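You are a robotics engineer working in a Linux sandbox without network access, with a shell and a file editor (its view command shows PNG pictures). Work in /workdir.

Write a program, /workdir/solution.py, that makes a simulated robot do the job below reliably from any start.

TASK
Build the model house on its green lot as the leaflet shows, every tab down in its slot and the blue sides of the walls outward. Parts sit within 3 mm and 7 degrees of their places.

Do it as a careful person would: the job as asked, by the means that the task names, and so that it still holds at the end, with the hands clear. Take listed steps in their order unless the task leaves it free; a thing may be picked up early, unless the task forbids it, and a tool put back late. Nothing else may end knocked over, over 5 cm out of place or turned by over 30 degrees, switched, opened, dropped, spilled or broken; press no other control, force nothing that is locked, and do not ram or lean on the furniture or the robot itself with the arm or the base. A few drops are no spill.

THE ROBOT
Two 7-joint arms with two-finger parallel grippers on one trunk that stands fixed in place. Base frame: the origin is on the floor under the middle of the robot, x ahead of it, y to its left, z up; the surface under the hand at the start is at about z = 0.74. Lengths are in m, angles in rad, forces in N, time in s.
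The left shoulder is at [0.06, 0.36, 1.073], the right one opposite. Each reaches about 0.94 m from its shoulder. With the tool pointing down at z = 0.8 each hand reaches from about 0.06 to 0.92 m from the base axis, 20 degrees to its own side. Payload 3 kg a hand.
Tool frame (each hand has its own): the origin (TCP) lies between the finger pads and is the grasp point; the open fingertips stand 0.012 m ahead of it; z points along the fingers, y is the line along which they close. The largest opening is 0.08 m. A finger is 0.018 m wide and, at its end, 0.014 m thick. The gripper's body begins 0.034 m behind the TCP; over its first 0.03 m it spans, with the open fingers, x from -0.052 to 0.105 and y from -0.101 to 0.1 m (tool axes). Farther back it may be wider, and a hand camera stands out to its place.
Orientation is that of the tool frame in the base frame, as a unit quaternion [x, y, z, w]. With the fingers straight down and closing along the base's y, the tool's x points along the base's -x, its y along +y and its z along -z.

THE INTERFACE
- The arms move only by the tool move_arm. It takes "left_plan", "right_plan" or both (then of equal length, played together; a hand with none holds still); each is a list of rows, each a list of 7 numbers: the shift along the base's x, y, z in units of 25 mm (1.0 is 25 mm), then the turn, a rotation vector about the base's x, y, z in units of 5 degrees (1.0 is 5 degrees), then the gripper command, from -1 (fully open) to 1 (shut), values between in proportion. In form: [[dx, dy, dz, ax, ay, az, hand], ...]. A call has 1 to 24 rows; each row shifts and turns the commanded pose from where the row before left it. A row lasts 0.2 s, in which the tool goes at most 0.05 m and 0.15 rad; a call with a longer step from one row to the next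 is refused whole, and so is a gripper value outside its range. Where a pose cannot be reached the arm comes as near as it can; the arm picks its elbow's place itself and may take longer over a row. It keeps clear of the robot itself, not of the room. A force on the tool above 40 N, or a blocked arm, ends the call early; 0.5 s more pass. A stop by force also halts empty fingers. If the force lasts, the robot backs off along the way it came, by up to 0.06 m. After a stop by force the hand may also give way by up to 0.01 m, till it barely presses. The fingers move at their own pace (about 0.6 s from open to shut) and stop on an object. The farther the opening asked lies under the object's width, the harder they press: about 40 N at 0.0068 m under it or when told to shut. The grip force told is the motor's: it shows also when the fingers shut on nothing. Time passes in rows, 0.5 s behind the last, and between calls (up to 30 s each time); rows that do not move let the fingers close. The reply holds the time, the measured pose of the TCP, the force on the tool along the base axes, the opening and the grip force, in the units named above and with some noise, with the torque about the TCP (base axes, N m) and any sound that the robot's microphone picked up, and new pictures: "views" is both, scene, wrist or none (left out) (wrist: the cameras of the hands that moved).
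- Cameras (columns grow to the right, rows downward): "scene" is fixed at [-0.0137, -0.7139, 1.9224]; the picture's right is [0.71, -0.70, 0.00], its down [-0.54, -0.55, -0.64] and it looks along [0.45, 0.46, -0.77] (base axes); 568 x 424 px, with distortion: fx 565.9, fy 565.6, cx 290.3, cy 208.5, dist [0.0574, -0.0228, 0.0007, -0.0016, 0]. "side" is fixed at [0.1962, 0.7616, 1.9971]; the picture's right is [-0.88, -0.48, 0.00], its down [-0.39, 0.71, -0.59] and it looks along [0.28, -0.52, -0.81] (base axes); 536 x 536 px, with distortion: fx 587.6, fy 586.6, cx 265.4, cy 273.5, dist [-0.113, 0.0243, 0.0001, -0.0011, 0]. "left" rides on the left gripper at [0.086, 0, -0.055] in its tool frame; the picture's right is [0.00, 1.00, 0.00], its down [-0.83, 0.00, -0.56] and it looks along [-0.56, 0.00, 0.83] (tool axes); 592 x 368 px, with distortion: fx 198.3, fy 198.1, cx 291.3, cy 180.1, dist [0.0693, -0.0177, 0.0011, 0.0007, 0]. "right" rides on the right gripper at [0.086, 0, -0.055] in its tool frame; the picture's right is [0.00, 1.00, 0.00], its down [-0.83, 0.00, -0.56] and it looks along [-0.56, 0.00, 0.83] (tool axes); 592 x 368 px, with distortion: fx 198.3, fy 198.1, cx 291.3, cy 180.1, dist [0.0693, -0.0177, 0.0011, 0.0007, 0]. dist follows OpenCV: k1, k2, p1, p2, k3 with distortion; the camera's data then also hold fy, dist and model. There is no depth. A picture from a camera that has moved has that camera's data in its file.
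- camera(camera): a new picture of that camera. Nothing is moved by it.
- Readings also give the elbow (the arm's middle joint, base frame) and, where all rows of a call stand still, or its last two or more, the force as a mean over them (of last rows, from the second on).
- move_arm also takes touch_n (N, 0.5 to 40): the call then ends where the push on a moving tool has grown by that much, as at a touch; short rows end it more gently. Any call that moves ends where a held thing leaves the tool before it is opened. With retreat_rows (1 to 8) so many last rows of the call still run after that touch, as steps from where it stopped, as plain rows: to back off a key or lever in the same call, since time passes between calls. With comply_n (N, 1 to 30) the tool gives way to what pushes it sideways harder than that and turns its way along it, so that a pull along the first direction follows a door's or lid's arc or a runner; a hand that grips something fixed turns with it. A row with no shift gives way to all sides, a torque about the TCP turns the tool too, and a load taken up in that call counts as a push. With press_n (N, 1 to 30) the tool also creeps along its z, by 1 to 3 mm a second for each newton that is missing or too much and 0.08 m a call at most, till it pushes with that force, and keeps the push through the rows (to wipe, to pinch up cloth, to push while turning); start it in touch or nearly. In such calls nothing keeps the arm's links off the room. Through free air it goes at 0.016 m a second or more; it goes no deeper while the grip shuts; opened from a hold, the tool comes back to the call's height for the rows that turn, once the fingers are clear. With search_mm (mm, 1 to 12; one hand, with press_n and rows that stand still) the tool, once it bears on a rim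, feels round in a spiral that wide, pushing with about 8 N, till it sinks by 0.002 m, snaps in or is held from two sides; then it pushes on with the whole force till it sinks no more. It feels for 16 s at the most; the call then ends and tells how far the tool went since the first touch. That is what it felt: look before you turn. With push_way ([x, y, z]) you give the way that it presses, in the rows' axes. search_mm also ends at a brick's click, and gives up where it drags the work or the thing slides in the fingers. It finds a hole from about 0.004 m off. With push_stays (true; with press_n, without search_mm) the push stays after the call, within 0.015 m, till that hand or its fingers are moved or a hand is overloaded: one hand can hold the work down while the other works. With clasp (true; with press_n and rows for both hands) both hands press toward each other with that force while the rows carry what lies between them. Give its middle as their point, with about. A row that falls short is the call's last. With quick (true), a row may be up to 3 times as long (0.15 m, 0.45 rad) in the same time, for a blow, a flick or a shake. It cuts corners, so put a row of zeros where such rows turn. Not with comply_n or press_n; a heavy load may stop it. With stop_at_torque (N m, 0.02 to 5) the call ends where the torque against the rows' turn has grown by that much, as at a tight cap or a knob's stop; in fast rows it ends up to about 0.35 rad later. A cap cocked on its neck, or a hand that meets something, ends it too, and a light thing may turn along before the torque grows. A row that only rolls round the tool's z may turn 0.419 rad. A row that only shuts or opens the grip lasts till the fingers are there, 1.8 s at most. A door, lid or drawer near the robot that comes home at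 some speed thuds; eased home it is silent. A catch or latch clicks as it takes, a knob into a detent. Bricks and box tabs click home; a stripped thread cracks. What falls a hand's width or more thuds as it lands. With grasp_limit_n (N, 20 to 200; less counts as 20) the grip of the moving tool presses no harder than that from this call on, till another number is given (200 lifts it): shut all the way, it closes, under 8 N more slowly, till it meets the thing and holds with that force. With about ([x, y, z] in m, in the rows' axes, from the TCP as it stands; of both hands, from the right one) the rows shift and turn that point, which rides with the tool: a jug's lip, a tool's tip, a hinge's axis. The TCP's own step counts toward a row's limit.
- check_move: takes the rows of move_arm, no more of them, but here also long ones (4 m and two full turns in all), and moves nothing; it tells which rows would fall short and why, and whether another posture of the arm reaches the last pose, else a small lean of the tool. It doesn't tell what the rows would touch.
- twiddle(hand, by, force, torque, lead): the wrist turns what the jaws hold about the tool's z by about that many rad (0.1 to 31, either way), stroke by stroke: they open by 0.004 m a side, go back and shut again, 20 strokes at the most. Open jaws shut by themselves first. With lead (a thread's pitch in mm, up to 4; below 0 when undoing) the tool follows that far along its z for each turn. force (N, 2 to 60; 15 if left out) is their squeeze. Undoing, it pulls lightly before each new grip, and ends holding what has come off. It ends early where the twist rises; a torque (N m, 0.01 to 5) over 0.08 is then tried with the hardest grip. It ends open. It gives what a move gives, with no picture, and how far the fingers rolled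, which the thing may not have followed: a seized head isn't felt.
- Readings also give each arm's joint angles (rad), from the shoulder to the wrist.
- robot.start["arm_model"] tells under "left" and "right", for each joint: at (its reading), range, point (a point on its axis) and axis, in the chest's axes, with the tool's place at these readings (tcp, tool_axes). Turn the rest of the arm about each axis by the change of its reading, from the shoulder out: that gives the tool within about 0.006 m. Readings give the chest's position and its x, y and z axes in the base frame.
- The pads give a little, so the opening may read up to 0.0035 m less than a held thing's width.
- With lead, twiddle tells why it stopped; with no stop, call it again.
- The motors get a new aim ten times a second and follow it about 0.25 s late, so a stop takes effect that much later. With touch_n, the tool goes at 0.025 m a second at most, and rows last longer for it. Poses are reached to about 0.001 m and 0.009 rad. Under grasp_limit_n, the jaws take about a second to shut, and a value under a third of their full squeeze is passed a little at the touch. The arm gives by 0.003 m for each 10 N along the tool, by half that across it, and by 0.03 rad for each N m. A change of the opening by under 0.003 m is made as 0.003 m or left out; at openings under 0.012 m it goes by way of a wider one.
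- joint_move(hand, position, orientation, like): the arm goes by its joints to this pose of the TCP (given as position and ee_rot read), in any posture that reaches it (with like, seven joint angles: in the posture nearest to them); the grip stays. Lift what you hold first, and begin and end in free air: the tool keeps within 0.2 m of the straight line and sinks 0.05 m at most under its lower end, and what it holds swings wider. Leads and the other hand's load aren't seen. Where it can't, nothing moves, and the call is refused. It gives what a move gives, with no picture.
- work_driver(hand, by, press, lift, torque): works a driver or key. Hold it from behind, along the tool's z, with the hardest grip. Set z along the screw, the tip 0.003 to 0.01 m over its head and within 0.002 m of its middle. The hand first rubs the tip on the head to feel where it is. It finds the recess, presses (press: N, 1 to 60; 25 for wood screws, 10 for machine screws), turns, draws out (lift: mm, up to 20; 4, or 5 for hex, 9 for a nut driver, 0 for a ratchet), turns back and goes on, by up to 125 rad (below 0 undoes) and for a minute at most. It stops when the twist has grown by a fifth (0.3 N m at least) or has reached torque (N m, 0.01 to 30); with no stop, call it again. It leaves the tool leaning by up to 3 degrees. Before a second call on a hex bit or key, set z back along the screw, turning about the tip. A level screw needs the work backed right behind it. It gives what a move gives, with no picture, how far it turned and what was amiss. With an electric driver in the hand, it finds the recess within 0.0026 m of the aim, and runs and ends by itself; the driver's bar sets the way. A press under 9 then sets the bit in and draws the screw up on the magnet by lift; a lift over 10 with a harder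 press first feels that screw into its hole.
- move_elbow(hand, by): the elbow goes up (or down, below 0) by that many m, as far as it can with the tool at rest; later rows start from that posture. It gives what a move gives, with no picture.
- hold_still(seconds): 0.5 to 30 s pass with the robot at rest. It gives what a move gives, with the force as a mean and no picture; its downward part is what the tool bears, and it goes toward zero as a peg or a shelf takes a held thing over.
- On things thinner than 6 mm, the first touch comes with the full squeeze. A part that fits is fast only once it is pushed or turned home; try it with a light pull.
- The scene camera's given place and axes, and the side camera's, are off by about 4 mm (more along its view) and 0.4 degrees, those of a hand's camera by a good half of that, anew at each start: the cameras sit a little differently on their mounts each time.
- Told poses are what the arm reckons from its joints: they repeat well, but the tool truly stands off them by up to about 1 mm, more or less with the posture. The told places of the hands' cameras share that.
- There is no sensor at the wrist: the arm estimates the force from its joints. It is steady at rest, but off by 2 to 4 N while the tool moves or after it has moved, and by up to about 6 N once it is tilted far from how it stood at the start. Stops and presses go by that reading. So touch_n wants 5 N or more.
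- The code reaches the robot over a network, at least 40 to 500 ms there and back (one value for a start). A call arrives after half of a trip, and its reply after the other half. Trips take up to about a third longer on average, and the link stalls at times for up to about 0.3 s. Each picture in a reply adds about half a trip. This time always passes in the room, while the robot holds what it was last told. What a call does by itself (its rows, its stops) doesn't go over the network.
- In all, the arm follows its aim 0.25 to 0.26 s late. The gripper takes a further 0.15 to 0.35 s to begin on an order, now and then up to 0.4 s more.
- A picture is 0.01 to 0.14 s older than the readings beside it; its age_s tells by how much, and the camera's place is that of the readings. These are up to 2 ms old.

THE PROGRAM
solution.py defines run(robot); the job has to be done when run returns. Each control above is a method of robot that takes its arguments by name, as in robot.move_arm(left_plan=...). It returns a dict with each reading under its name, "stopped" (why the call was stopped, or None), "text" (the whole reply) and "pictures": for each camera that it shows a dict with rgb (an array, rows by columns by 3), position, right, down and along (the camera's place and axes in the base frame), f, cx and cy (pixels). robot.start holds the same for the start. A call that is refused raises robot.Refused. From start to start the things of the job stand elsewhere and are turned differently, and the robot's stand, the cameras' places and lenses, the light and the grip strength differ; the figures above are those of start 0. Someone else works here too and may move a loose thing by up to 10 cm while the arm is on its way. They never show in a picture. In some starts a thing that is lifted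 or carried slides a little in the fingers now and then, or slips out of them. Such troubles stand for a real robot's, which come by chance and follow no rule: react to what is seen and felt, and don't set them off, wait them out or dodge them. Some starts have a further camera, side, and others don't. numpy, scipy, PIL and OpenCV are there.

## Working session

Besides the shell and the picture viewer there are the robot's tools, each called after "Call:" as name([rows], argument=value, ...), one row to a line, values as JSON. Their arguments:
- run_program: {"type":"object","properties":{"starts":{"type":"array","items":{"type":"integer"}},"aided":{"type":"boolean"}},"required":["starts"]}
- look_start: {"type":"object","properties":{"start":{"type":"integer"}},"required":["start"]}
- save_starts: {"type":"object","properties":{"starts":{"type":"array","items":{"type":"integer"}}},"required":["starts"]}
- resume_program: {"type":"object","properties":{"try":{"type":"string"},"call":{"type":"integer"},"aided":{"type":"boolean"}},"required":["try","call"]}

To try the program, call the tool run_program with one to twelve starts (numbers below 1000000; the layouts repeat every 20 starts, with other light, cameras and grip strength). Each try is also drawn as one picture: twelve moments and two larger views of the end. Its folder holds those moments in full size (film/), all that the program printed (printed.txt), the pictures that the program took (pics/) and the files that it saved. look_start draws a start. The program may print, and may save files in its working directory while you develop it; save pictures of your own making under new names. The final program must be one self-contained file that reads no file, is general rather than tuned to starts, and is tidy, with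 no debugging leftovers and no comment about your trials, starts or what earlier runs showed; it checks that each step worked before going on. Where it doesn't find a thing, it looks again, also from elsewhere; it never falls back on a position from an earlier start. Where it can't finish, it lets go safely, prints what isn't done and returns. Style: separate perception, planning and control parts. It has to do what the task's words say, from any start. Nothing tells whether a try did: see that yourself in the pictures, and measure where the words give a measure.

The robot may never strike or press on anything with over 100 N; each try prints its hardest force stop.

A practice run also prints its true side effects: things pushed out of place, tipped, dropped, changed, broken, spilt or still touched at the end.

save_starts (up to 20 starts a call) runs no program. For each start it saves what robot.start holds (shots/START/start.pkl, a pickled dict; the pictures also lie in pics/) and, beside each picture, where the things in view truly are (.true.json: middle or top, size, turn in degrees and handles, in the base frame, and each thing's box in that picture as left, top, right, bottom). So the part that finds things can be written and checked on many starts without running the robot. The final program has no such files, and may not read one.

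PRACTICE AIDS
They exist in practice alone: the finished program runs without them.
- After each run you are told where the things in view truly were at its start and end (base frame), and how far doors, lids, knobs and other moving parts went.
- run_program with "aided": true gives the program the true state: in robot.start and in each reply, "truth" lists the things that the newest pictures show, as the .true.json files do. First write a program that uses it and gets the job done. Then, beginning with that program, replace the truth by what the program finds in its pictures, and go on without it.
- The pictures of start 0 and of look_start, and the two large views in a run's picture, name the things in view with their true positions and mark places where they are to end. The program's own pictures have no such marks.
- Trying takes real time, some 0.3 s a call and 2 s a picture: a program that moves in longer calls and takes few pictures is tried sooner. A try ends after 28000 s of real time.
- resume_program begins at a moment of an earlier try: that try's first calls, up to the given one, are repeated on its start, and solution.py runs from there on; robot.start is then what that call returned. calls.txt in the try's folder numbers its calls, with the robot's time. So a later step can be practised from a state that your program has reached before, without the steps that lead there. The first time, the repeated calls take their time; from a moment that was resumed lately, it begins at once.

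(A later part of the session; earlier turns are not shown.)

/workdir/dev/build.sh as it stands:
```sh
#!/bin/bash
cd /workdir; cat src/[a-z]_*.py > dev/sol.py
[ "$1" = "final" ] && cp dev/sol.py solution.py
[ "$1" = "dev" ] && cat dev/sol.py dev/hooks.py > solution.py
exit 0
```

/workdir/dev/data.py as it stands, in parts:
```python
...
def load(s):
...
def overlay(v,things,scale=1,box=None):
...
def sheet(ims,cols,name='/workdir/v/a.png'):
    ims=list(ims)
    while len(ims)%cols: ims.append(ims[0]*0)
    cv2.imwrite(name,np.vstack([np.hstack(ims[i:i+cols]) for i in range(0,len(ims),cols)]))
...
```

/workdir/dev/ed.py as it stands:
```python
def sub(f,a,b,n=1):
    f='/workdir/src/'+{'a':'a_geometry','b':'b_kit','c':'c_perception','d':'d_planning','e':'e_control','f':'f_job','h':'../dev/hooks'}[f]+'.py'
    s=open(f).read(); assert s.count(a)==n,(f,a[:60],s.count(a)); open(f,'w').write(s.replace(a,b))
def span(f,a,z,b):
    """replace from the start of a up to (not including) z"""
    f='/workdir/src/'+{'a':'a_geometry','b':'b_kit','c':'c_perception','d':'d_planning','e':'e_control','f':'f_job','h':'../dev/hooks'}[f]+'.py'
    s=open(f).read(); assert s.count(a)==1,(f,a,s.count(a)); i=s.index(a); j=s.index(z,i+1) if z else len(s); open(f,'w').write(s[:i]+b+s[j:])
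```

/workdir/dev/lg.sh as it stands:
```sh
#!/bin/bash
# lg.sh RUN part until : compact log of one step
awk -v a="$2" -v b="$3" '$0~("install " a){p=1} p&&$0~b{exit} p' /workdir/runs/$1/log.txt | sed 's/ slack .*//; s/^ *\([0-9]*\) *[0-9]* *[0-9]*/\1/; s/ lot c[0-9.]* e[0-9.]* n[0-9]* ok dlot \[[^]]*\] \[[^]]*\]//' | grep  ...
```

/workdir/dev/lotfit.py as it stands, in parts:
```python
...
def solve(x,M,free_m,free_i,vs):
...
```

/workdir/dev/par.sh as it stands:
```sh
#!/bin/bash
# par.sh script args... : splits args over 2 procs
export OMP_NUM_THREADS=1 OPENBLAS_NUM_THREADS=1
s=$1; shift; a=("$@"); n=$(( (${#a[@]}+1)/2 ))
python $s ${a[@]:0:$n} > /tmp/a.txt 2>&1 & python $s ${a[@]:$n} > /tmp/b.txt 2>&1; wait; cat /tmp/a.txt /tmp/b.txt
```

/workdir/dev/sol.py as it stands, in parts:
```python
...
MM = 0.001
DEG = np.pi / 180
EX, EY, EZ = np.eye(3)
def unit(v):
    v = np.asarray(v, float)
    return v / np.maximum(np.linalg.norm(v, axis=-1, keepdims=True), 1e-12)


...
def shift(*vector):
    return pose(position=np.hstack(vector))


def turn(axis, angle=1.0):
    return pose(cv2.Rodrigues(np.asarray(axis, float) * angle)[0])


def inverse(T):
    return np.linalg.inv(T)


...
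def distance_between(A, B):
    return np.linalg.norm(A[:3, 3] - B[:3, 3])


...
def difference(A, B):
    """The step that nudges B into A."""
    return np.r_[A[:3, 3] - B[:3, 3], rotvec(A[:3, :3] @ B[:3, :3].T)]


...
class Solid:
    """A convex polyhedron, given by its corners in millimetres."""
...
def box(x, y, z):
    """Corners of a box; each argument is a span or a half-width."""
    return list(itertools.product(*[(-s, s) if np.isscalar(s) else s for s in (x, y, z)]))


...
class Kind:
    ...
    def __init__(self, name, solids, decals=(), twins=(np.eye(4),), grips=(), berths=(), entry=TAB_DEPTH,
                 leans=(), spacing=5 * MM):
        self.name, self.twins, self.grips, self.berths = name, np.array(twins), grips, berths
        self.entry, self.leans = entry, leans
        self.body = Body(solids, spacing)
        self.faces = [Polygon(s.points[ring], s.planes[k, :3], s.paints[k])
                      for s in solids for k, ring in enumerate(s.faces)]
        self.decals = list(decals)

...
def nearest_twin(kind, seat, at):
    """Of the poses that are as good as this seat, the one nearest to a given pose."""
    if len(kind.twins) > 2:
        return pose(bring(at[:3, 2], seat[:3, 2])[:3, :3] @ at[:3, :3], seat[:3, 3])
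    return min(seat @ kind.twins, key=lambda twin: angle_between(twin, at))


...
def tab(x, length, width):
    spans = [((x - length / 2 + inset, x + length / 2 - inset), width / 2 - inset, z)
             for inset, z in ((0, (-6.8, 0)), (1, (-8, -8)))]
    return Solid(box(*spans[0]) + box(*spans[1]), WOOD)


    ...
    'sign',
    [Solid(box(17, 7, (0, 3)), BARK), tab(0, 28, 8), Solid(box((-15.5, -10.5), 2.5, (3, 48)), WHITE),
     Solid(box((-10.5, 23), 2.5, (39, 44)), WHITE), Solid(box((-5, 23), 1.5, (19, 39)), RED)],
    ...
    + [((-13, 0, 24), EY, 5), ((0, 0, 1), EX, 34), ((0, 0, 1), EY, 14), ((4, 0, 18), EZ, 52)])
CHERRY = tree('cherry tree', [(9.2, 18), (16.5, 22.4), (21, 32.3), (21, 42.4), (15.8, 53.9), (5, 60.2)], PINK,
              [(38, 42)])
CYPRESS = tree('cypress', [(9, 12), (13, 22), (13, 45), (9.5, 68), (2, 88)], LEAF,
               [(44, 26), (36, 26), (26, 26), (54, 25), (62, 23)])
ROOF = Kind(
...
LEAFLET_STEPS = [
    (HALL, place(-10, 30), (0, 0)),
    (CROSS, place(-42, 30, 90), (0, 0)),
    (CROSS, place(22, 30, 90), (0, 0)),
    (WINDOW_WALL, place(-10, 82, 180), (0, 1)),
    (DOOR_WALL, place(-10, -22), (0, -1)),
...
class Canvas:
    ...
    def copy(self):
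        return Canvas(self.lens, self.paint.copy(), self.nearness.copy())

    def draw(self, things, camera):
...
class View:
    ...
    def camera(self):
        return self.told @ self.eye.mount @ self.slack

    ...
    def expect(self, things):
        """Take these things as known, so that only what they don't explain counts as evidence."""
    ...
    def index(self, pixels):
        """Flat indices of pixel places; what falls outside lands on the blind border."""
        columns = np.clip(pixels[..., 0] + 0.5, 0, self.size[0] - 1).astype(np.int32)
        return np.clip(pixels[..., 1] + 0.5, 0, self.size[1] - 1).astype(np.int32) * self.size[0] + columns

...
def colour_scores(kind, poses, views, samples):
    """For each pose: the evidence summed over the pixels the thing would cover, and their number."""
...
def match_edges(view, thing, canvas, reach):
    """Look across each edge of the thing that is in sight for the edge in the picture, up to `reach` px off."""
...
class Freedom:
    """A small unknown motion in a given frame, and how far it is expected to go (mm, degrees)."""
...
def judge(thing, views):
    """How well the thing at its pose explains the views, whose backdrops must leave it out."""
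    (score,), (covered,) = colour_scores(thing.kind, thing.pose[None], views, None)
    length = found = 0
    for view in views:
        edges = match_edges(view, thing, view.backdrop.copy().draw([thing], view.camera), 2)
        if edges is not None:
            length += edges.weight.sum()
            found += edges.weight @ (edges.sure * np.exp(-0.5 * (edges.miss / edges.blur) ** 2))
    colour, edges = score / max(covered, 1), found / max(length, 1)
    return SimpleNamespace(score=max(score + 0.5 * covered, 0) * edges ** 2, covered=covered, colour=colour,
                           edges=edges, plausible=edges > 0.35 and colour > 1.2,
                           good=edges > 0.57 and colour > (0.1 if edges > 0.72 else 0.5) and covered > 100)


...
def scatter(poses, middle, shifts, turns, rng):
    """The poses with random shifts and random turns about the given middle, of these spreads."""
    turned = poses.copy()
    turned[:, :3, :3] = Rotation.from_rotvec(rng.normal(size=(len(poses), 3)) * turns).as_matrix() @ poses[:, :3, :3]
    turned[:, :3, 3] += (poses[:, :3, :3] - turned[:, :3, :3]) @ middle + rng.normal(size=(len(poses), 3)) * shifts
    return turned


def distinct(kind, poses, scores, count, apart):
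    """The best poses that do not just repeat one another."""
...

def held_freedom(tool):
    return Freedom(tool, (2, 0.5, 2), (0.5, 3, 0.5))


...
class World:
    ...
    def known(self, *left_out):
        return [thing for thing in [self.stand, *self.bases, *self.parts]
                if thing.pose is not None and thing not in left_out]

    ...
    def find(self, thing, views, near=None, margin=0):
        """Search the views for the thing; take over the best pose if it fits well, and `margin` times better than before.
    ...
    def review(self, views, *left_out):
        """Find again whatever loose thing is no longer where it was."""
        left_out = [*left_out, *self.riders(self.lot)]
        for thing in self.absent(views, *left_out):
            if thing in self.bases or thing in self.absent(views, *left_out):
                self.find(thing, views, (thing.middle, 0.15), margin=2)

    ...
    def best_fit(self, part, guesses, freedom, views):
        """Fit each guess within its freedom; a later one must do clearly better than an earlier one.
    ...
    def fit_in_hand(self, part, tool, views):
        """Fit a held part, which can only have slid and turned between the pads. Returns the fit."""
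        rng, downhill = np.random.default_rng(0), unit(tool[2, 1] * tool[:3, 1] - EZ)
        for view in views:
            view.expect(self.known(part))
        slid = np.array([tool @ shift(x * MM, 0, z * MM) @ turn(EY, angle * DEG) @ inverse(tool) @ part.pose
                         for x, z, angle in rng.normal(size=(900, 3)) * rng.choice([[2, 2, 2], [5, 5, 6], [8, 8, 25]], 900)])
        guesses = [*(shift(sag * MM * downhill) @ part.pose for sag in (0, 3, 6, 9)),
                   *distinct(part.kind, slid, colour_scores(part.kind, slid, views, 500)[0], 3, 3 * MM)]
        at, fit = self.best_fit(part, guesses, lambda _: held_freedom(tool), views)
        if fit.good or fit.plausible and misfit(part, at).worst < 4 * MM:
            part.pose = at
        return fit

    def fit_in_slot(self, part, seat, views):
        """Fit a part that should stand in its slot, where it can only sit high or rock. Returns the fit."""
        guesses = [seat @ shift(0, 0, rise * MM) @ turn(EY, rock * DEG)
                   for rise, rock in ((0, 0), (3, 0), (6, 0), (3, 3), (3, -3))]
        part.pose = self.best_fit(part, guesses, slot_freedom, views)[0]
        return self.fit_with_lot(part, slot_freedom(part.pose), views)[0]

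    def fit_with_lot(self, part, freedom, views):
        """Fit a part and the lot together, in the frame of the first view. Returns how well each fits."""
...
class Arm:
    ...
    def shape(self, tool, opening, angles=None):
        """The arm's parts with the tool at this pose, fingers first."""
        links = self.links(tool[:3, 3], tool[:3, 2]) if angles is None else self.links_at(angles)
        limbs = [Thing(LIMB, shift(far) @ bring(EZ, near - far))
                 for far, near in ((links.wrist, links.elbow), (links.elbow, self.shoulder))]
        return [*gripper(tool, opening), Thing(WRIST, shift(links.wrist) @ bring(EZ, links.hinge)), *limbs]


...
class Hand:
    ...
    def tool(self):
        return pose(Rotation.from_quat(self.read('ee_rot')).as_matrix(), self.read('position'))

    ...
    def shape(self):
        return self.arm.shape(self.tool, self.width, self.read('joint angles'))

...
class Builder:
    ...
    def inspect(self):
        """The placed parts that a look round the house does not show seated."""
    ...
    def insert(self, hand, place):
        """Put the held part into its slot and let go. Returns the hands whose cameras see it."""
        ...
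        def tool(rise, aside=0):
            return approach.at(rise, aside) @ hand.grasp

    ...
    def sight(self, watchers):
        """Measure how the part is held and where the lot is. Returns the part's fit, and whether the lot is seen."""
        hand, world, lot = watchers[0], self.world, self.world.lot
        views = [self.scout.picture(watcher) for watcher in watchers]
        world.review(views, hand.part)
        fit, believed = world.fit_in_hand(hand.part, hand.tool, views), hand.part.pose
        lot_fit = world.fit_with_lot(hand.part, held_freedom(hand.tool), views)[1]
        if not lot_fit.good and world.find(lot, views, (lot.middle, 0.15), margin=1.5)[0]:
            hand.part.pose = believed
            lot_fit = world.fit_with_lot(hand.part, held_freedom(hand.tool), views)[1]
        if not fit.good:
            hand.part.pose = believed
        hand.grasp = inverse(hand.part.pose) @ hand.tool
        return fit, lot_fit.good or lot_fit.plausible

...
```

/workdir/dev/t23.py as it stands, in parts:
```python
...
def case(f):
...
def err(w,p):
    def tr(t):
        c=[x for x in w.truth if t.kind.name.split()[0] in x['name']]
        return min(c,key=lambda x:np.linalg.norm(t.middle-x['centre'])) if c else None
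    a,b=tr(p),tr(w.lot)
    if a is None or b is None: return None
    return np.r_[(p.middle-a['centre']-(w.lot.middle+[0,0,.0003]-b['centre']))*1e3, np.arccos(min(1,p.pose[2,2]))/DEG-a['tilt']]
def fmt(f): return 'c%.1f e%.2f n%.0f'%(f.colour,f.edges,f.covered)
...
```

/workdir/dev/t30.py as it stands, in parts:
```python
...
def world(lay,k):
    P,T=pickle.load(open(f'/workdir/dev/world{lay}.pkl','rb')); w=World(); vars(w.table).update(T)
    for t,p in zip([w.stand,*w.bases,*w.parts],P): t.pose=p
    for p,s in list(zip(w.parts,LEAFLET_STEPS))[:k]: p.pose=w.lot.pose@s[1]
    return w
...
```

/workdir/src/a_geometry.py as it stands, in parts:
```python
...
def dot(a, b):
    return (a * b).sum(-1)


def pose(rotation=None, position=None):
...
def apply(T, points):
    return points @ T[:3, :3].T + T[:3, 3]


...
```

```bash
cd /workdir/dev && cat > t40.py <<'E'
"""t40.py half:slide[:kinds] in-hand bench"""
from t23 import *
import collections,inspect
half,slide,*kinds=sys.argv[1].split(':'); slide=float(slide); R=[]
for f in sorted(glob.glob('/tmp/bench/*'))[int(half)::2]:
    k,S=pickle.load(open(f,'rb'))[:2]
    held=[h[3] for h in S['hands'] if h[3] is not None]
    if k!='hand' or not held or kinds and not any(s in LEAFLET_STEPS[held[0]][0].name for s in kinds): continue
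    kind,w,V=case(f); p=w.held; rng=np.random.default_rng(int(f[-8:-4])); passing=w.first!=w.hand
    if slide:
        x,z,a,b,c=rng.normal(size=5)*slide; r=len(p.kind.twins)>2
        p.pose=w.tool@shift(x*MM,0,z*MM)@turn(np.array([b*r/2,a,c*r/2])*DEG)@inverse(w.tool)@p.pose
    fit=w.fit_in_hand(p,w.tool,V); believed=p.pose
    if not passing:
        fr=held_freedom(w.tool,p.kind) if len(inspect.signature(held_freedom).parameters)>1 else held_freedom(w.tool)
        j=w.fit_with_lot(p,fr,V)[0]
        if not fit.good or not j.good: p.pose=believed
    e=err(w,p)
    R.append((f[15:-4],p.kind.name,passing,fit.good,fit.plausible,fit.edges,fit.colour,e))
pickle.dump(R,open('/tmp/t40_%s.pkl'%half,'wb'))
E
cat > t40r.py <<'E'
import pickle,numpy as np,collections
np.set_printoptions(precision=1,suppress=True)
R=sum([pickle.load(open('/tmp/t40_%d.pkl'%h,'rb')) for h in(0,1)],[]); C=collections.defaultdict(list)
for r in R: C[r[1],r[2]].append(r)
for k,L in sorted(C.items()):
    E=np.array([r[7] for r in L if r[7] is not None and r[3]]); e=np.array([r[5] for r in L])
    print('%-12s%s n%d good %d plaus %d e %.2f/%.2f'%(k[0],'H' if k[1] else ' ',len(L),sum(r[3] for r in L),sum(r[4] and not r[3] for r in L),e.min(),np.median(e)),'rms',len(E) and np.sqrt((E**2).mean(0)),
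      ' '.join('%s%s'%(r[0][5:],r[7]) for r in L if r[3] and r[7] is not None and not k[1] and (np.abs(r[7][:3]).max()>2.2 or abs(r[7][3])>2.2))[:150])
E
time ./par.sh t40.py 0:0 1:0; python3 t40r.py
```

```text
cherry tree   n28 good 28 plaus 0 e 0.59/0.80 rms [ 3.3  1.6  1.1 18.9] 15_0347[-3.   1.6 -0.7 -2.8] 15_0356[  2.5   2.7  -0.5 -16.7] 15_0365[  3.1   2.3  -0.8 -20.5] 15_0371[  2.6   2.8   0.3 -20.7] 15_0383[  3.7   1.9   
cherry tree H n3 good 2 plaus 0 e 0.86/0.90 rms [0.7 0.6 0.9 0.3] 
chimney       n14 good 14 plaus 0 e 0.73/0.86 rms [0.4 0.8 0.7 0.5] 
cross wall    n28 good 28 plaus 0 e 0.73/0.87 rms [0.5 0.6 0.6 0.5] 
cypress       n42 good 30 plaus 12 e 0.41/0.64 rms [1.1 1.  0.8 0.6] 15_0536[-2.3  0.6  2.  -0.9] 2_0424[ 2.5 -1.4 -0.5  0.2] 5_0427[ 0.1  2.6  0.5 -0.2] 2_0419[ 2.8 -0.4 -1.1 -0.5]
cypress     H n16 good 12 plaus 0 e 0.00/0.85 rms [1.1 1.8 1.9 1.1] 
door wall     n14 good 14 plaus 0 e 0.81/0.91 rms [0.5 0.4 0.4 0.3] 
fence         n26 good 26 plaus 0 e 0.73/0.80 rms [0.8 0.6 0.9 0.6] 2_0549[-3.4  1.1  0.5  1.3]
gable         n28 good 28 plaus 0 e 0.81/0.91 rms [0.3 0.4 0.6 0.5] 
gable       H n1 good 1 plaus 0 e 0.85/0.85 rms [0.3 0.  0.4 0.7] 
hall wall     n14 good 14 plaus 0 e 0.79/0.85 rms [0.4 0.5 0.4 0.7] 
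porch         n14 good 14 plaus 0 e 0.58/0.87 rms [0.3 0.5 0.3 0.3] 
roof          n14 good 14 plaus 0 e 0.72/0.80 rms [0.4 0.7 0.6 0.4] 
sign          n16 good 16 plaus 0 e 0.58/0.66 rms [0.5 0.7 1.1 1.1] 15_0576[ 0.8 -0.1  0.1 -2.6]
sign        H n1 good 1 plaus 0 e 0.70/0.70 rms [0.8 0.4 1.5 0.9] 
window wall   n24 good 22 plaus 1 e 0.33/0.88 rms [0.6 0.5 1.9 0.7] 11_0151[ 0.6 -0.  -3.3  0.7] 8_0143[-0.6 -0.4 -5.5 -2.2] 8_0140[ 1.   0.1 -4.8 -1.1]
real	1m22.966s
user	2m42.057s
sys	0m1.298s
```

```bash
cd /workdir && cat > /tmp/e2.py <<'E'
import sys; sys.path.insert(0,'/workdir/dev')
from ed import *
sub('c','''def held_freedom(tool):
    return Freedom(tool, (2, 0.5, 2), (0.5, 3, 0.5))
''','''def held_freedom(kind, tool):
    return Freedom(tool, (2, 0.5, 2), (2, 3, 2) if kind.is_round else (0.5, 3, 0.5))
''')
span('c','''        """Fit a held part, which can only''','        if fit.good or fit.plausible and misfit','''        """Fit a held part, which can only have slid and turned between the pads or, if round, rolled. Returns the fit."""
        rng, downhill = np.random.default_rng(0), unit(tool[2, 1] * tool[:3, 1] - EZ)
        for view in views:
            view.expect(self.known(part))
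        shifts, turns = rng.choice([[2, 2], [5, 6], [8, 25]], 900).T[..., None]
        axes = np.array([0.5, 1, 0.5]) if part.kind.is_round else EY
        slid = tool @ scatter(np.tile(np.eye(4), (900, 1, 1)), np.zeros(3), shifts * (1 - EY) * MM, turns * axes * DEG, rng)
        slid = slid @ inverse(tool) @ part.pose
        guesses = [*(shift(sag * MM * downhill) @ part.pose for sag in (0, 3, 6, 9)),
                   *distinct(part.kind, slid, colour_scores(part.kind, slid, views, 500)[0], 3, 3 * MM)]
        at, fit = self.best_fit(part, guesses, lambda _: held_freedom(part.kind, tool), views)
''')
sub('c','    if len(kind.twins) > 2:\n','    if kind.is_round:\n')
sub('b','    if len(kind.twins) > 2:\n','    if kind.is_round:\n')
sub('b','''        self.entry, self.leans = entry, leans
''','''        self.entry, self.leans, self.is_round = entry, leans, len(twins) > 2
''')
span('f','''        fit, believed = world.fit_in_hand(hand.part''','''        return fit, lot_fit.good''','''        fit, believed = world.fit_in_hand(part, hand.tool, views), part.pose
        joint_fit, lot_fit = world.fit_with_lot(part, held_freedom(part.kind, hand.tool), views)
        if not lot_fit.good and world.find(lot, views, (lot.middle, 0.15), margin=1.5)[0]:
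            part.pose = believed
            joint_fit, lot_fit = world.fit_with_lot(part, held_freedom(part.kind, hand.tool), views)
        if not (fit.good and joint_fit.good):
            part.pose = believed
        hand.grasp = inverse(part.pose) @ hand.tool
''')
sub('f','''        hand, world, lot = watchers[0], self.world, self.world.lot
''','''        hand, part, world, lot = watchers[0], watchers[0].part, self.world, self.world.lot
''')
sub('f','world.review(views, hand.part)','world.review(views, part)')
sub('c','''            length += edges.weight.sum()
            found += edges.weight @ (edges.sure''','''            length += (edges.weight / edges.blur).sum()
            found += (edges.weight / edges.blur) @ (edges.sure''')
E
python3 /tmp/e2.py; sed -i 's/held_freedom(w.tool,p.kind)/held_freedom(p.kind,w.tool)/' dev/t40.py; dev/build.sh; cd dev;  ./par.sh t40.py 0:0 1:0; python3 t40r.py
```

```text
cherry tree   n28 good 28 plaus 0 e 0.66/0.84 rms [ 2.6  1.   0.8 10. ] 15_0347[-1.5  2.5  1.4 10.7] 15_0356[ 3.5  1.1 -0.1 -7.4] 15_0365[  3.8   0.8  -0.2 -11.2] 15_0371[  3.5   1.2   0.9 -11.4] 15_0383[-0.6  0.1  2.  -2.
cherry tree H n3 good 2 plaus 0 e 0.86/0.90 rms [0.7 0.6 0.9 0.3] 
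chimney       n14 good 14 plaus 0 e 0.73/0.86 rms [0.4 0.8 0.7 0.5] 
cross wall    n28 good 28 plaus 0 e 0.64/0.84 rms [0.5 0.7 1.2 0.6] 13_0108[-0.3  2.4  5.3 -2. ]
cypress       n42 good 35 plaus 7 e 0.51/0.68 rms [1.2 1.2 1.2 1. ] 15_0536[-2.3  0.6  1.9 -0.9] 5_0427[ 0.1  2.7  0.5 -0.1] 11_0487[-0.7  1.  -1.9  3. ] 2_0435[ 3.7 -1.2  0.7 -0.6] 8_0435[-1.  -5.   5.   3.7]
cypress     H n16 good 12 plaus 0 e 0.00/0.86 rms [0.9 1.5 1.8 1.4] 
door wall     n14 good 14 plaus 0 e 0.71/0.87 rms [0.5 0.4 0.4 0.3] 
fence         n26 good 26 plaus 0 e 0.70/0.78 rms [0.9 0.6 0.9 0.6] 2_0549[-3.5  1.2  0.7  1.5]
gable         n28 good 28 plaus 0 e 0.78/0.90 rms [0.3 0.4 0.6 0.5] 
gable       H n1 good 1 plaus 0 e 0.80/0.80 rms [2.7 4.9 0.4 9.4] 
hall wall     n14 good 14 plaus 0 e 0.71/0.82 rms [0.4 0.5 0.4 0.7] 
porch         n14 good 14 plaus 0 e 0.61/0.86 rms [0.3 0.5 0.3 0.3] 
roof          n14 good 14 plaus 0 e 0.72/0.81 rms [0.4 0.7 0.6 0.4] 
sign          n16 good 16 plaus 0 e 0.62/0.66 rms [0.5 0.7 1.1 1.1] 15_0576[ 0.8 -0.1  0.1 -2.6]
sign        H n1 good 1 plaus 0 e 0.66/0.66 rms [5.2 3.1 3.5 0.6] 
window wall   n24 good 22 plaus 2 e 0.46/0.84 rms [0.7 0.9 1.5 0.4] 11_0151[ 0.6 -0.  -3.3  0.7] 8_0134[ 1.   3.4 -0.4  0.2] 8_0140[ 1.   0.1 -5.  -1.1]
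```

```bash
cd /workdir/dev && cat > t41.py <<'E'
from t23 import *
for n in sys.argv[1:]:
    kind,w,V=case('/tmp/bench/012_start%s.pkl'%n); p=w.held; p0=p.pose; J=sol.judge; out=[]
    def j(t,views):
        f=J(t,views); d=difference(inverse(w.tool)@t.pose,inverse(w.tool)@p0); out.append('   d%s %s err%s %s s%.0f  views %s'%(d[:3]*1e3,d[3:]/DEG,err(w,t),fmt(f),f.score,' | '.join(fmt(J(t,[v])) for v in views))); return f
    sol.judge=j; w.fit_in_hand(p,w.tool,V); sol.judge=J
    print(n,p.kind.name,w.first!=w.hand); seen=set()
    for o in out:
        key=tuple(np.round(np.array(o.split('err[')[1].split(']')[0].split(),float)/1.5)) if 'errNone' not in o else o
        if key not in seen: print(o); seen.add(key)
E
python3 - <<'E'
import pickle
R=sum([pickle.load(open('/tmp/t40_%d.pkl'%h,'rb')) for h in(0,1)],[])
print([(r[0],r[1],r[3]) for r in R if r[2] and (r[1] in('gable','sign') or not r[3])])
E
python3 t41.py 13_0108 8_0134 8_0140 11_0151 8_0435 2_0435
```

```text
[('start11_0370', 'cherry tree', np.False_), ('start15_0562', 'sign', np.True_), ('start5_0410', 'cypress', np.False_), ('start11_0447', 'cypress', np.False_), ('start2_0458', 'cypress', np.False_), ('start5_0205', 'gable', np.True_), ('start8_0417', 'cypress', False)]
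13_0108 cross wall False
   d[ 0.9  0.2 -0.2] [-0.   1.1  0.1] err[  0.8  11.3  18.9 -26. ] c0.8 e0.23 n3588 s251  views c1.1 e0.41 n2457 | c0.2 e0.14 n1131
   d[-0.7  0.2  3.6] [-0.1  0.4  0. ] err[  0.8  11.1  14.9 -26.7] c0.9 e0.25 n3597 s325  views c1.3 e0.44 n2326 | c0.2 e0.17 n1272
   d[-2.1  0.   6.1] [-0.  -0.2  0. ] err[  0.7  10.6  12.2 -26.6] c1.2 e0.26 n3530 s420  views c1.7 e0.50 n2207 | c0.3 e0.16 n1322
   d[-3.7 -0.1  8.2] [ 0.  -1.1  0. ] err[  0.5   9.9   9.7 -25.7] c1.4 e0.30 n3391 s584  views c1.9 e0.51 n2058 | c0.7 e0.20 n1333
   d[-13.1  -0.1   1.9] [  0.  -15.4   0. ] err[  0.4   4.7  12.6 -11.4] c1.5 e0.39 n3551 s1058  views c1.6 e0.47 n2302 | c1.2 e0.34 n1248
   d[-9.5  0.  -1.8] [  0.  -14.1   0.1] err[  0.6   6.7  17.2 -12.7] c1.0 e0.37 n3914 s800  views c1.0 e0.45 n2729 | c1.0 e0.32 n1184
   d[-19.9  -0.4   6.6] [  0.1 -24.2  -0.2] err[ 0.   2.5  5.1 -2.6] c1.8 e0.64 n3118 s2891  views c1.9 e0.80 n1840 | c1.6 e0.54 n1278
8_0134 window wall False
   d[0.  0.2 0.1] [-0.1 -0.1  0. ] err[ 0.  -0.   0.3  0.4] c2.8 e0.82 n13800 s30542  views c2.9 e0.99 n10040 | c2.8 e0.75 n3760
   d[1.6 0.2 0.9] [-0.1 -0.5  0. ] err[ 0.1  1.1 -1.2  0.7] c2.6 e0.71 n13016 s20727  views c2.6 e0.91 n9283 | c2.8 e0.64 n3733
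   d[1.3 0.2 3.3] [-0.1 -1.1 -0. ] err[ 0.  -0.2 -3.1  1.3] c2.8 e0.80 n13224 s28388  views c2.9 e0.94 n9438 | c2.8 e0.75 n3787
   d[5.5 0.3 4.3] [-0.1  0.5  0.2] err[ 0.2  2.3 -6.1  0.3] c2.8 e0.48 n12486 s9297  views c2.8 e0.56 n8879 | c2.6 e0.45 n3607
   d[ 2.1  0.2 -0.1] [-0.1 -0.5  0.1] err[ 0.1  2.  -0.6  0.7] c2.6 e0.70 n13731 s20924  views c2.6 e0.64 n10054 | c2.8 e0.71 n3678
   d[ 1.6  0.2 -2.8] [-0.1  2.2  0.1] err[0.2 1.9 2.  1.9] c2.8 e0.59 n12472 s14386  views c2.8 e0.71 n8873 | c2.8 e0.55 n3599
   d[16.5  0.1 -3.2] [-0.  24.5  0. ] err[ 0.2  6.1 -7.2 24.2] c2.1 e0.18 n16516 s1420  views c2.2 e0.33 n13706 | c1.7 e0.12 n2810
8_0140 window wall False
   d[-2.4  0.   1.7] [-0.1 -1.8 -0.1] err[ 1.2  1.2 -4.5 -0.7] c2.4 e0.56 n10942 s10150  views c2.5 e0.57 n8331 | c2.2 e0.56 n2611
   d[-1.9  0.1  3.7] [-0.1 -2.7 -0.1] err[ 1.3  1.  -6.5  0.2] c2.1 e0.55 n11685 s9119  views c2.0 e0.50 n9094 | c2.3 e0.58 n2592
   d[0.8 0.  6.8] [-0.  -1.2 -0. ] err[  1.2   1.2 -10.5  -1.3] c2.0 e0.35 n11426 s3507  views c2.0 e0.42 n9051 | c2.0 e0.30 n2375
   d[ 3.4 -0.   9.7] [-0.  -0.2 -0. ] err[  1.2   1.5 -14.3  -2.3] c2.3 e0.34 n10543 s3329  views c2.3 e0.37 n8371 | c1.9 e0.32 n2171
   d[6.9 0.  0.6] [-0.  11.2  0. ] err[ 1.3  4.5 -8.7  7.7] c1.9 e0.37 n12601 s4159  views c2.0 e0.53 n10687 | c1.6 e0.26 n1913
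   d[-2.9  0.   1.1] [-0.1 -1.1 -0.1] err[ 1.2  0.8 -3.7 -1.4] c2.2 e0.55 n11884 s9562  views c2.2 e0.51 n9302 | c2.2 e0.56 n2581
   d[-2.8  0.1  1.9] [-0.1 -1.1 -0.1] err[ 1.2  0.5 -4.4 -1.4] c2.3 e0.60 n11432 s11422  views c2.3 e0.70 n8843 | c2.2 e0.55 n2589
11_0151 window wall False
   d[ 0.1 -0.2  1.6] [ 0.   0.4 -0.1] err[ 0.6  0.2 -1.3  0.3] c2.8 e0.84 n5220 s11894  views c2.8 e0.90 n4027 | c2.5 e0.75 n1193
   d[-0.  -0.3  3.4] [ 0.   0.3 -0.1] err[ 0.6  0.2 -3.1  0.2] c2.8 e0.82 n5003 s11140  views c2.9 e0.84 n3822 | c2.6 e0.79 n1181
   d[-0.1 -0.3  5.1] [ 0.1  0.1 -0.1] err[ 0.6  0.2 -4.8  0.3] c2.8 e0.78 n4905 s9870  views c2.9 e0.76 n3736 | c2.6 e0.81 n1168
   d[-0.1 -0.3  6.8] [ 0.1  0.  -0. ] err[ 0.6  0.2 -6.5  0.3] c2.8 e0.66 n4733 s6805  views c2.9 e0.57 n3578 | c2.6 e0.80 n1156
   d[ 34.3  -0.  -14.7] [ 0.  39.6 -0.1] err[19.8  3.4  9.5 39.3] c-0.8 e0.11 n7836 s0  views c-0.9 e0.12 n7064 | c-0.4 e0.10 n772
   d[ 30.1   0.  -13.8] [-0.  33.8 -0. ] err[17.6  3.  10.  33.6] c-0.1 e0.12 n9628 s50  views c-0.1 e0.11 n8715 | c-0.1 e0.12 n913
   d[ 26.4  -0.  -17.3] [ 0.  30.8 -0. ] err[15.   2.7 14.1 30.6] c-0.2 e0.08 n9794 s23  views c-0.2 e0.03 n8732 | c0.3 e0.11 n1062
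8_0435 cypress False
   d[-0.1  0.2 -0.1] [-0.3 -0.  -0.1] err[ 0.5 -0.7  0.7 -0.8] c2.2 e0.72 n2646 s3714  views c2.2 e0.72 n2643 | c-0.9 e0.00 n3
   d[-0.7  0.1  1.9] [-0.1  0.4 -0. ] err[ 0.5 -0.3 -1.5 -0.4] c2.4 e0.39 n2415 s1106  views c2.4 e0.39 n2412 | c-0.2 e0.00 n3
   d[-1.5 -0.   5.8] [0. 0. 0.] err[ 0.5 -0.7 -5.4 -0.7] c2.4 e0.13 n2040 s102  views c2.4 e0.13 n2040 | c0.0 e0.00 n0
   d[-2.3 -0.   8.7] [0. 0. 0.] err[ 0.6 -0.8 -8.5 -0.7] c2.4 e0.14 n1740 s98  views c2.4 e0.14 n1740 | c0.0 e0.00 n0
   d[ 1.1 -1.8 -0.7] [ 1.7  1.6 -0.2] err[ 1.2 -0.5  1.5  1.5] c1.9 e0.55 n2812 s2082  views c1.9 e0.55 n2806 | c-2.1 e0.00 n6
   d[-3.  -3.1 -6.3] [ 2.4 -5.9  1.8] err[ 1.6 -0.4  5.6  5.4] c1.8 e0.54 n2901 s1954  views c1.8 e0.54 n2899 | c-1.1 e0.00 n2
   d[ 2.2  2.6 -4.1] [ 0.1 -4.6 -8.1] err[-0.7 -4.8  5.   3.7] c2.3 e0.93 n2547 s6074  views c2.3 e0.93 n2547 | c0.0 e0.00 n0
2_0435 cypress False
   d[ 1.9 -0.4  0.5] [0.3 1.5 0.1] err[ 2.4 -0.7 -0.9 -0.3] c2.4 e0.54 n4549 s3861  views c2.4 e0.44 n4079 | c2.1 e0.72 n470
   d[-0.4  0.1  3.2] [-0.1  0.2 -0. ] err[ 1.8 -0.5 -4.1 -1.6] c2.5 e0.37 n4168 s1745  views c2.6 e0.26 n3678 | c2.1 e0.58 n491
   d[-0.5  1.7  7. ] [-1.2  0.7 -0.3] err[ 1.8 -1.4 -7.8 -0.5] c2.5 e0.35 n3828 s1439  views c2.6 e0.27 n3311 | c2.0 e0.49 n516
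   d[-1.   1.2  9.6] [-0.9  0.8 -0.2] err[  2.   -1.3 -10.4  -0.6] c2.4 e0.40 n3665 s1693  views c2.5 e0.26 n3139 | c2.0 e0.68 n526
   d[ 3.4 -1.4 -0.4] [0.8 0.4 2.2] err[ 4.1 -1.4  0.4 -0.6] c2.5 e0.59 n4565 s4678  views c2.5 e0.58 n4091 | c2.1 e0.62 n474
   d[ 4.6  2.1 -0.5] [-1.7  3.2 -0.4] err[ 2.8 -2.1  0.7  1.8] c2.3 e0.56 n4763 s4186  views c2.4 e0.44 n4291 | c2.1 e0.78 n472
```

```bash
cd /workdir/dev && grep -n "def lathe" -A6 ../src/a_geometry.py; cat > t42.py <<'E'
"""residual profile of a round kind"""
from t23 import *
name=sys.argv[1]; A=[]
for f in sorted(glob.glob('/tmp/bench/*')):
    k,S=pickle.load(open(f,'rb'))[:2]
    if S['placed']<10: continue
    kind,w,V=case(f)
    for p in w.parts:
        if p.kind.name!=name or p.pose is None: continue
        e=err(w,p)
        if p is not w.held and (e is None or np.abs(e).max()>1.5): continue
        if p is w.held:
            if not w.fit_in_hand(p,w.tool,V).plausible: continue
            e=err(w,p)
            if e is None or np.abs(e).max()>1.3: continue
        for v in V:
            v.expect(w.known(p)); d=np.linalg.norm(p.middle-v.camera[:3,3])
            if d>.2: continue
            m=match_edges(v,p,v.backdrop.copy().draw([p],v.camera),5)
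            if m is None: continue
            q=apply(inverse(p.pose),m.point); push=m.push@p.pose[:3,:3]; rad=unit(q*(1,1,0)); g=np.linalg.norm(push,axis=1)
            ok=(m.sure>.5)&(dot(push,rad)/g>.6)
            A.append(np.c_[q[:,2]*1e3,np.linalg.norm(q[:,:2],axis=1)*1e3,m.miss/dot(push,rad)*1e3,np.full(len(q),d)][ok])
A=np.vstack(A); pickle.dump(A,open('/tmp/prof.pkl','wb'))
for z in range(-8,92,4):
    B=A[(A[:,0]>=z)&(A[:,0]<z+4)]
    if len(B)>8: print(z,len(B),'r %.1f'%np.median(B[:,1]),'miss',np.percentile(B[:,2],[20,50,80]))
E
python3 t42.py cypress & python3 t42.py "cherry tree" > /tmp/b.txt; wait; cat /tmp/b.txt
```

```text
207:def lathe(profile, sides=16):
208-    """Corners of a profile of (radius, height) pairs, spun about z."""
209-    angles = np.arange(sides) * 2 * np.pi / sides
210-    return [(r * np.cos(a), r * np.sin(a), z) for r, z in profile for a in angles]
-8 15 r 3.2 miss [0.2 0.6 1.9]
-4 210 r 7.8 miss [-0.3  0.1  0.6]
0 685 r 7.8 miss [-0.5  0.2  0.9]
4 13 r 4.7 miss [-0.5  0.5  2.2]
8 94 r 8.9 miss [-1.9 -0.7  1.6]
12 259 r 8.9 miss [-1.4 -0.6  0.4]
16 129 r 11.8 miss [-0.4  0.1  0.9]
20 749 r 12.9 miss [-0.3  0.2  0.8]
24 116 r 13.0 miss [-0.5 -0.   0.4]
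28 132 r 13.0 miss [-0.4  0.   0.6]
32 132 r 13.0 miss [-0.4 -0.   0.5]
36 142 r 13.0 miss [-0.5  0.   0.6]
40 185 r 13.0 miss [-0.4  0.1  0.8]
44 225 r 12.9 miss [-0.3  0.4  1. ]
48 111 r 12.3 miss [0.1 0.9 1.4]
52 114 r 11.4 miss [0.2 0.9 1.4]
56 123 r 10.8 miss [0.1 0.8 1.2]
60 133 r 10.2 miss [-0.1  0.6  1.1]
64 212 r 9.6 miss [-0.3  0.3  0.9]
68 183 r 9.2 miss [0.1 0.7 1.3]
72 181 r 7.1 miss [0.2 0.7 1.4]
76 304 r 5.7 miss [0.  0.5 1.1]
80 227 r 4.4 miss [-0.3  0.3  0.9]
84 353 r 2.3 miss [-0.7 -0.1  0.5]
88 88 r 2.0 miss [-0.7 -0.2  0.4]
-8 17 r 3.9 miss [-1.3 -0.2  0.1]
-4 30 r 7.8 miss [-0.2 -0.1  0.2]
0 202 r 7.8 miss [-0.3  0.1  0.4]
4 11 r 4.0 miss [-0.5 -0.1  0.7]
8 10 r 4.0 miss [-0.5 -0.2  0.4]
12 10 r 4.0 miss [-0.5 -0.2  0.3]
20 116 r 16.3 miss [-0.2  0.1  0.4]
24 40 r 18.7 miss [-0.3 -0.   0.3]
28 74 r 19.7 miss [-0.4 -0.1  0.1]
32 503 r 20.8 miss [-0.5 -0.1  0.3]
36 63 r 21.0 miss [-0.5 -0.   0.4]
40 343 r 20.8 miss [-0.3  0.   0.5]
44 47 r 19.7 miss [-0.2  0.1  0.6]
48 72 r 17.1 miss [-0.2  0.1  0.6]
52 494 r 15.6 miss [-0.1  0.2  0.6]
```

```bash
cd /workdir/dev && python3 - <<'E'
from ed import *
sub('b','[(9, 12), (13, 22), (13, 45), (9.5, 68), (2, 88)]','[(8.3, 12), (13.1, 22), (13.1, 50), (9.5, 70), (1.8, 88)]')
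sub('b','[(44, 26), (36, 26), (26, 26), (54, 25), (62, 23)]','[(44, 26), (36, 26), (26, 26), (54, 26), (62, 25)]')
E
./build.sh; ./par.sh t40.py 0:0:cyp 1:0:cyp; python3 t40r.py; cat > t43.py <<'E'
from t23 import *
name=sys.argv[1]; ims=[]
for f in sorted(glob.glob('/tmp/bench/*')):
    k,S=pickle.load(open(f,'rb'))[:2]; held=[h[3] for h in S['hands'] if h[3] is not None]
    if k!='hand' or not held or LEAFLET_STEPS[held[0]][0].name!=name: continue
    kind,w,V=case(f); p=w.held; w.fit_in_hand(p,w.tool,V)
    if distance_between(p.pose,w.lot.pose@LEAFLET_STEPS[held[0]][1])<.01: continue
    for v in V[:1]:
        d=np.linalg.norm(p.middle-v.camera[:3,3]); v.rgb=(255*(v.rgb/255.)**.7).astype(np.uint8); ims.append(overlay(v,[p],d*32,(p.middle,(500,480))))
sheet(ims[:6],3)
E
python3 t43.py sign
```

```text
cypress       n42 good 39 plaus 3 e 0.54/0.76 rms [1.  0.9 0.8 1. ] 15_0536[-2.3  0.6  1.8 -1. ] 5_0427[-0.   2.8  0.1 -0.3] 8_0480[ 0.6 -0.3  0.  -2.9] 11_0479[ 0.5  2.1 -1.2  2.5] 11_0487[-0.5  1.  -2.   3.2] 2_0435[
cypress     H n16 good 12 plaus 0 e 0.00/0.89 rms [1.1 1.6 1.3 1. ] 
```

View /workdir/v/a.png

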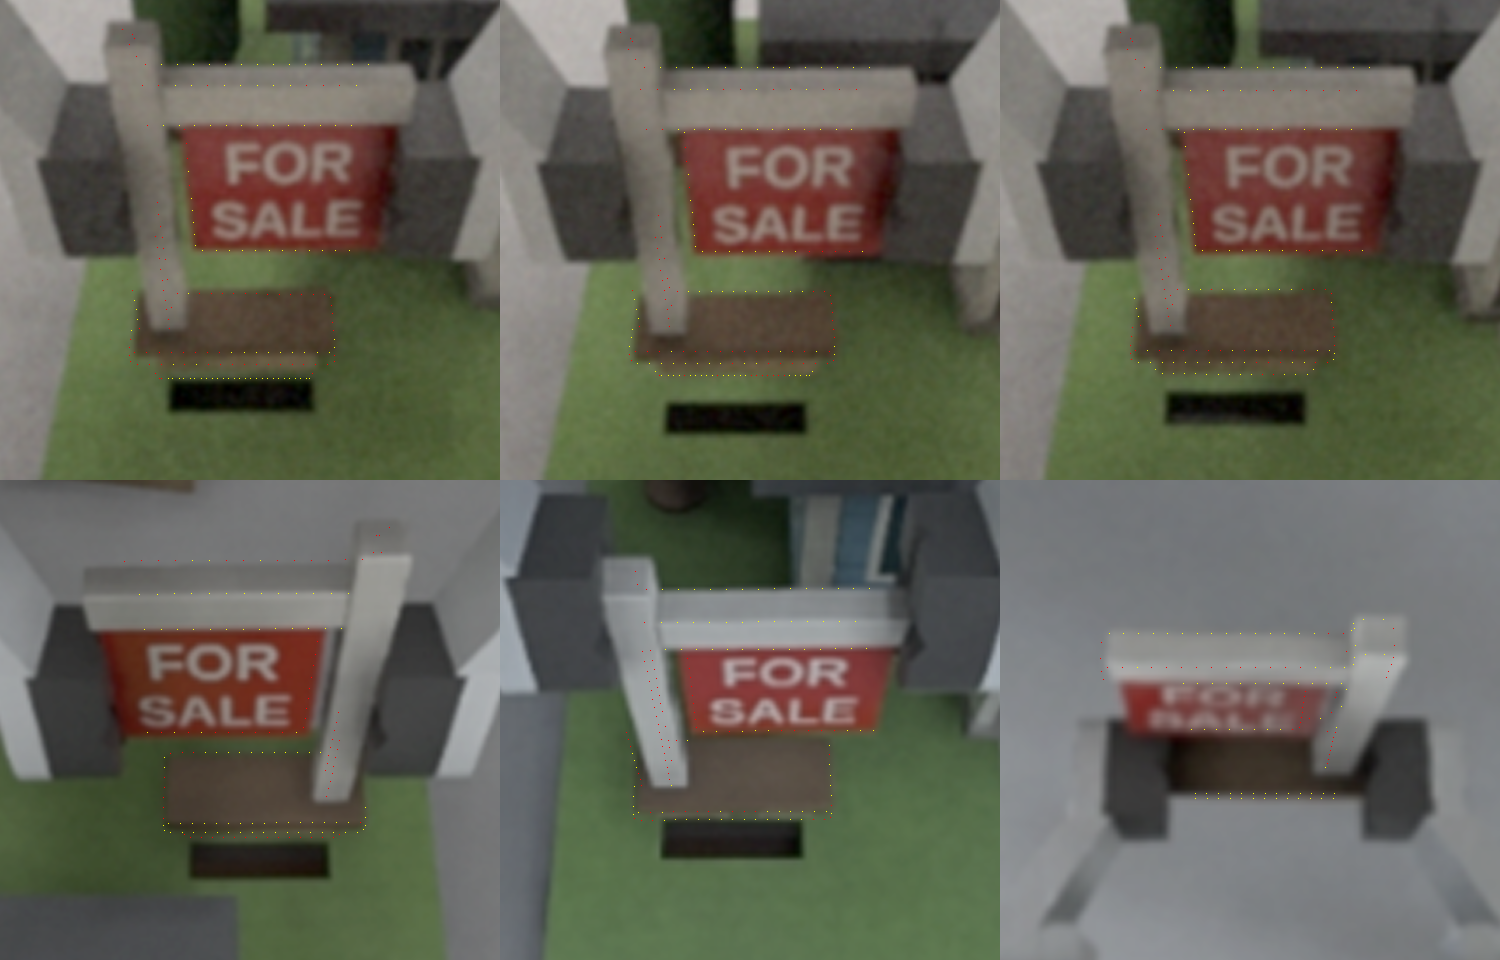

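```bash
cd /workdir/dev && cat > t44.py <<'E'
"""per-face residuals of the models"""
from t23 import *
import collections
D=collections.defaultdict(list); M=sol.match_edges
for f in sorted(glob.glob('/tmp/bench/*')):
    k,S=pickle.load(open(f,'rb'))[:2]; held=[h[3] for h in S['hands'] if h[3] is not None]
    idx=held[0] if held else min(S['placed'],14); name=LEAFLET_STEPS[idx][0].name
    if not any(a in name for a in sys.argv[1:]): continue
    kind,w,V=case(f); p=w.parts[idx]
    if held: fit=w.fit_in_hand(p,w.tool,V)
    else: fit=w.fit_in_slot(p,nearest_twin(p.kind,w.lot.pose@LEAFLET_STEPS[idx][1],p.pose),V)
    if not fit.good: continue
    o=p.kind.outline
    for v in V:
        v.expect(w.known(p)); m=M(v,p,v.backdrop.copy().draw([p],v.camera),4)
        if m is None: continue
        q=apply(inverse(p.pose),m.point); push=m.push@p.pose[:3,:3]; eye=apply(inverse(p.pose),v.camera[:3,3])
        for a,b,miss,sure,wt,blur in zip(q,push,m.miss,m.sure,m.weight,m.blur):
            c=np.flatnonzero((np.linalg.norm(o.point-a,axis=1)<1e-6)&(dot(eye-o.point,o.normal)>0))[0]; n1,n2=o.normal[c],o.beyond[c]
            if n1@n2<-.99:
                n2=np.cross(o.tangent[c],n1); tag='decal'
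            else: tag=''
            G=np.linalg.inv([n1,n2,o.tangent[c]]); key=lambda n,t:(t,tuple(np.round(n,2)+0.),round(a@n*1e3,1))
            D[name].append((f,key(n1,''),key(n2,tag),b@G[:,0]*1e-3,b@G[:,1]*1e-3,miss,sure*wt/blur**2,blur,np.r_[b*1e-3,np.cross(a-p.kind.body.middle,b)*.02]))
for name,L in D.items():
    keys=sorted({k for r in L for k in r[1:3]}); F=sorted({r[0] for r in L}); A=np.zeros((len(L),len(keys)+6*len(F)))
    for i,r in enumerate(L): A[i,keys.index(r[1])]+=r[3]; A[i,keys.index(r[2])]+=r[4]; j=len(keys)+6*F.index(r[0]); A[i,j:j+6]=r[8]
    y,W,bl=[np.array([r[k] for r in L]) for k in(5,6,7)]; x=np.zeros(A.shape[1])
    for tol in(3,2,1.3,1,1): w=.05*W/(1+((y-A@x)/bl/tol)**2); H=A.T@(A*w[:,None])+np.eye(len(x))*np.r_[np.full(len(keys),1.),np.full(6*len(F),1.5)]; x=np.linalg.solve(H,A.T@(w*y))
    s=np.sqrt(np.diag(np.linalg.inv(H))); print(name,len(F),'; '.join('%s%s %s %+.1f'%(k[0][:1],''.join(['-+'[int(c>0)]+a for c,a in zip(k[1],'xyz') if abs(c)>.1]),k[2],d) for k,d,e in zip(keys,x,s) if abs(d)>.45 and abs(d)>2*e))
E
./par.sh t44.py sign porch fence chimney roof gable wall
```

```text
porch 21 
chimney 21 
sign 24 -x 5.0 +1.1; -x 15.5 -0.8; -z -19.0 +0.7; -z 0.0 -1.0; +z 48.0 +0.8; +x -10.5 +1.4; +x 23.0 -0.9
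fence 31 
hall wall 21 
cross wall 41 
window wall 29 -y-z 6.7 +0.7; d+x -44.5 -1.1
door wall 21 -y-z 6.7 +1.3; d-x -7.5 -0.9; d-z -16.0 -0.7
gable 43 d+z 44.0 -0.9
roof 21 +z 98.0 -0.7
```

```bash
cd /workdir && for r in $(ls runs | grep ^012); do dev/lg.sh $r sign "install.fence" | grep "  pick \| take " | awk '{printf "%s ", $0}' | sed 's/F\[[^]]*\]//g; s/  */ /g' ; echo; done | cut -c1-200; cd dev; python3 - <<'E'
from ed import *
span('b','''    [Solid(box(17, 7, (0, 3)), BARK)''','CHERRY = ','''    [Solid(box(17, 7, (0, 3)), BARK), tab(0, 28, 8), Solid(box((-14.5, -9), 2.5, (3, 48.7)), WHITE),
     Solid(box((-9, 22.2), 2.5, (39, 44)), WHITE), Solid(box((-6, 22.2), 1.5, (18.4, 39)), RED)],
    grips=[((3.85, 0, z), EX, 37) for z in (38, 28)] + [((x, 0, 39), EY, 5) for x in (-4, 12)]
    + [((-12, 0, 24), EY, 5), ((0, 0, 1), EX, 34), ((0, 0, 1), EY, 14), ((4, 0, 18), EZ, 52)])
''')
E
./build.sh; python3 t44.py sign; ./par.sh t40.py 0:0:sign 1:0:sign; python3 t40r.py
```

```text
438 pick right tilt0 g[ 3.8 0. 28. ] o54 445 take w35.3 
434 pick right tilt2 g[ 3.8 0. 38. ] o54 441 take w36.2 
498 pick left tilt15 g[ 3.8 0. 28. ] o54 506 take w35.4 

465 pick left tilt15 g[ 3.8 2.1 45.7] o54 472 take w36.2 
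548 pick right tilt6 g[0. 8. 1.] o43 554 take w33.1 565 take w36.2 

485 pick NONE 485 pick right tilt15 g[ 3.8 0. 28. ] o54 491 take w35.6 503 pick left tilt2 g[ 3.8 0. 28. ] o54 511 take w35.8 
465 pick right tilt0 g[ 3.8 0. 46. ] o54 471 take w36.3 
526 pick NONE 526 pick right tilt15 g[ 3.8 0. 28. ] o54 532 take w35.6 543 pick left tilt16 g[ 3.8 0. 28. ] o54 553 take w35.6 
493 pick right tilt15 g[ 3.8 0. 28. ] o54 500 take w35.5 
498 pick right tilt15 g[ 3.8 0. 28. ] o54 505 take w35.8 
sign 24 -z 0.0 -0.8; +x -9.0 +0.5
sign          n16 good 16 plaus 0 e 0.72/0.77 rms [0.8 0.6 1.2 1.1] 15_0576[ 0.1 -0.   0.3 -2.6] 8_0517[-2.1  0.5 -3.3  1. ]
sign        H n1 good 1 plaus 0 e 0.71/0.71 rms [0.4 0.2 2.5 1.4] 
```

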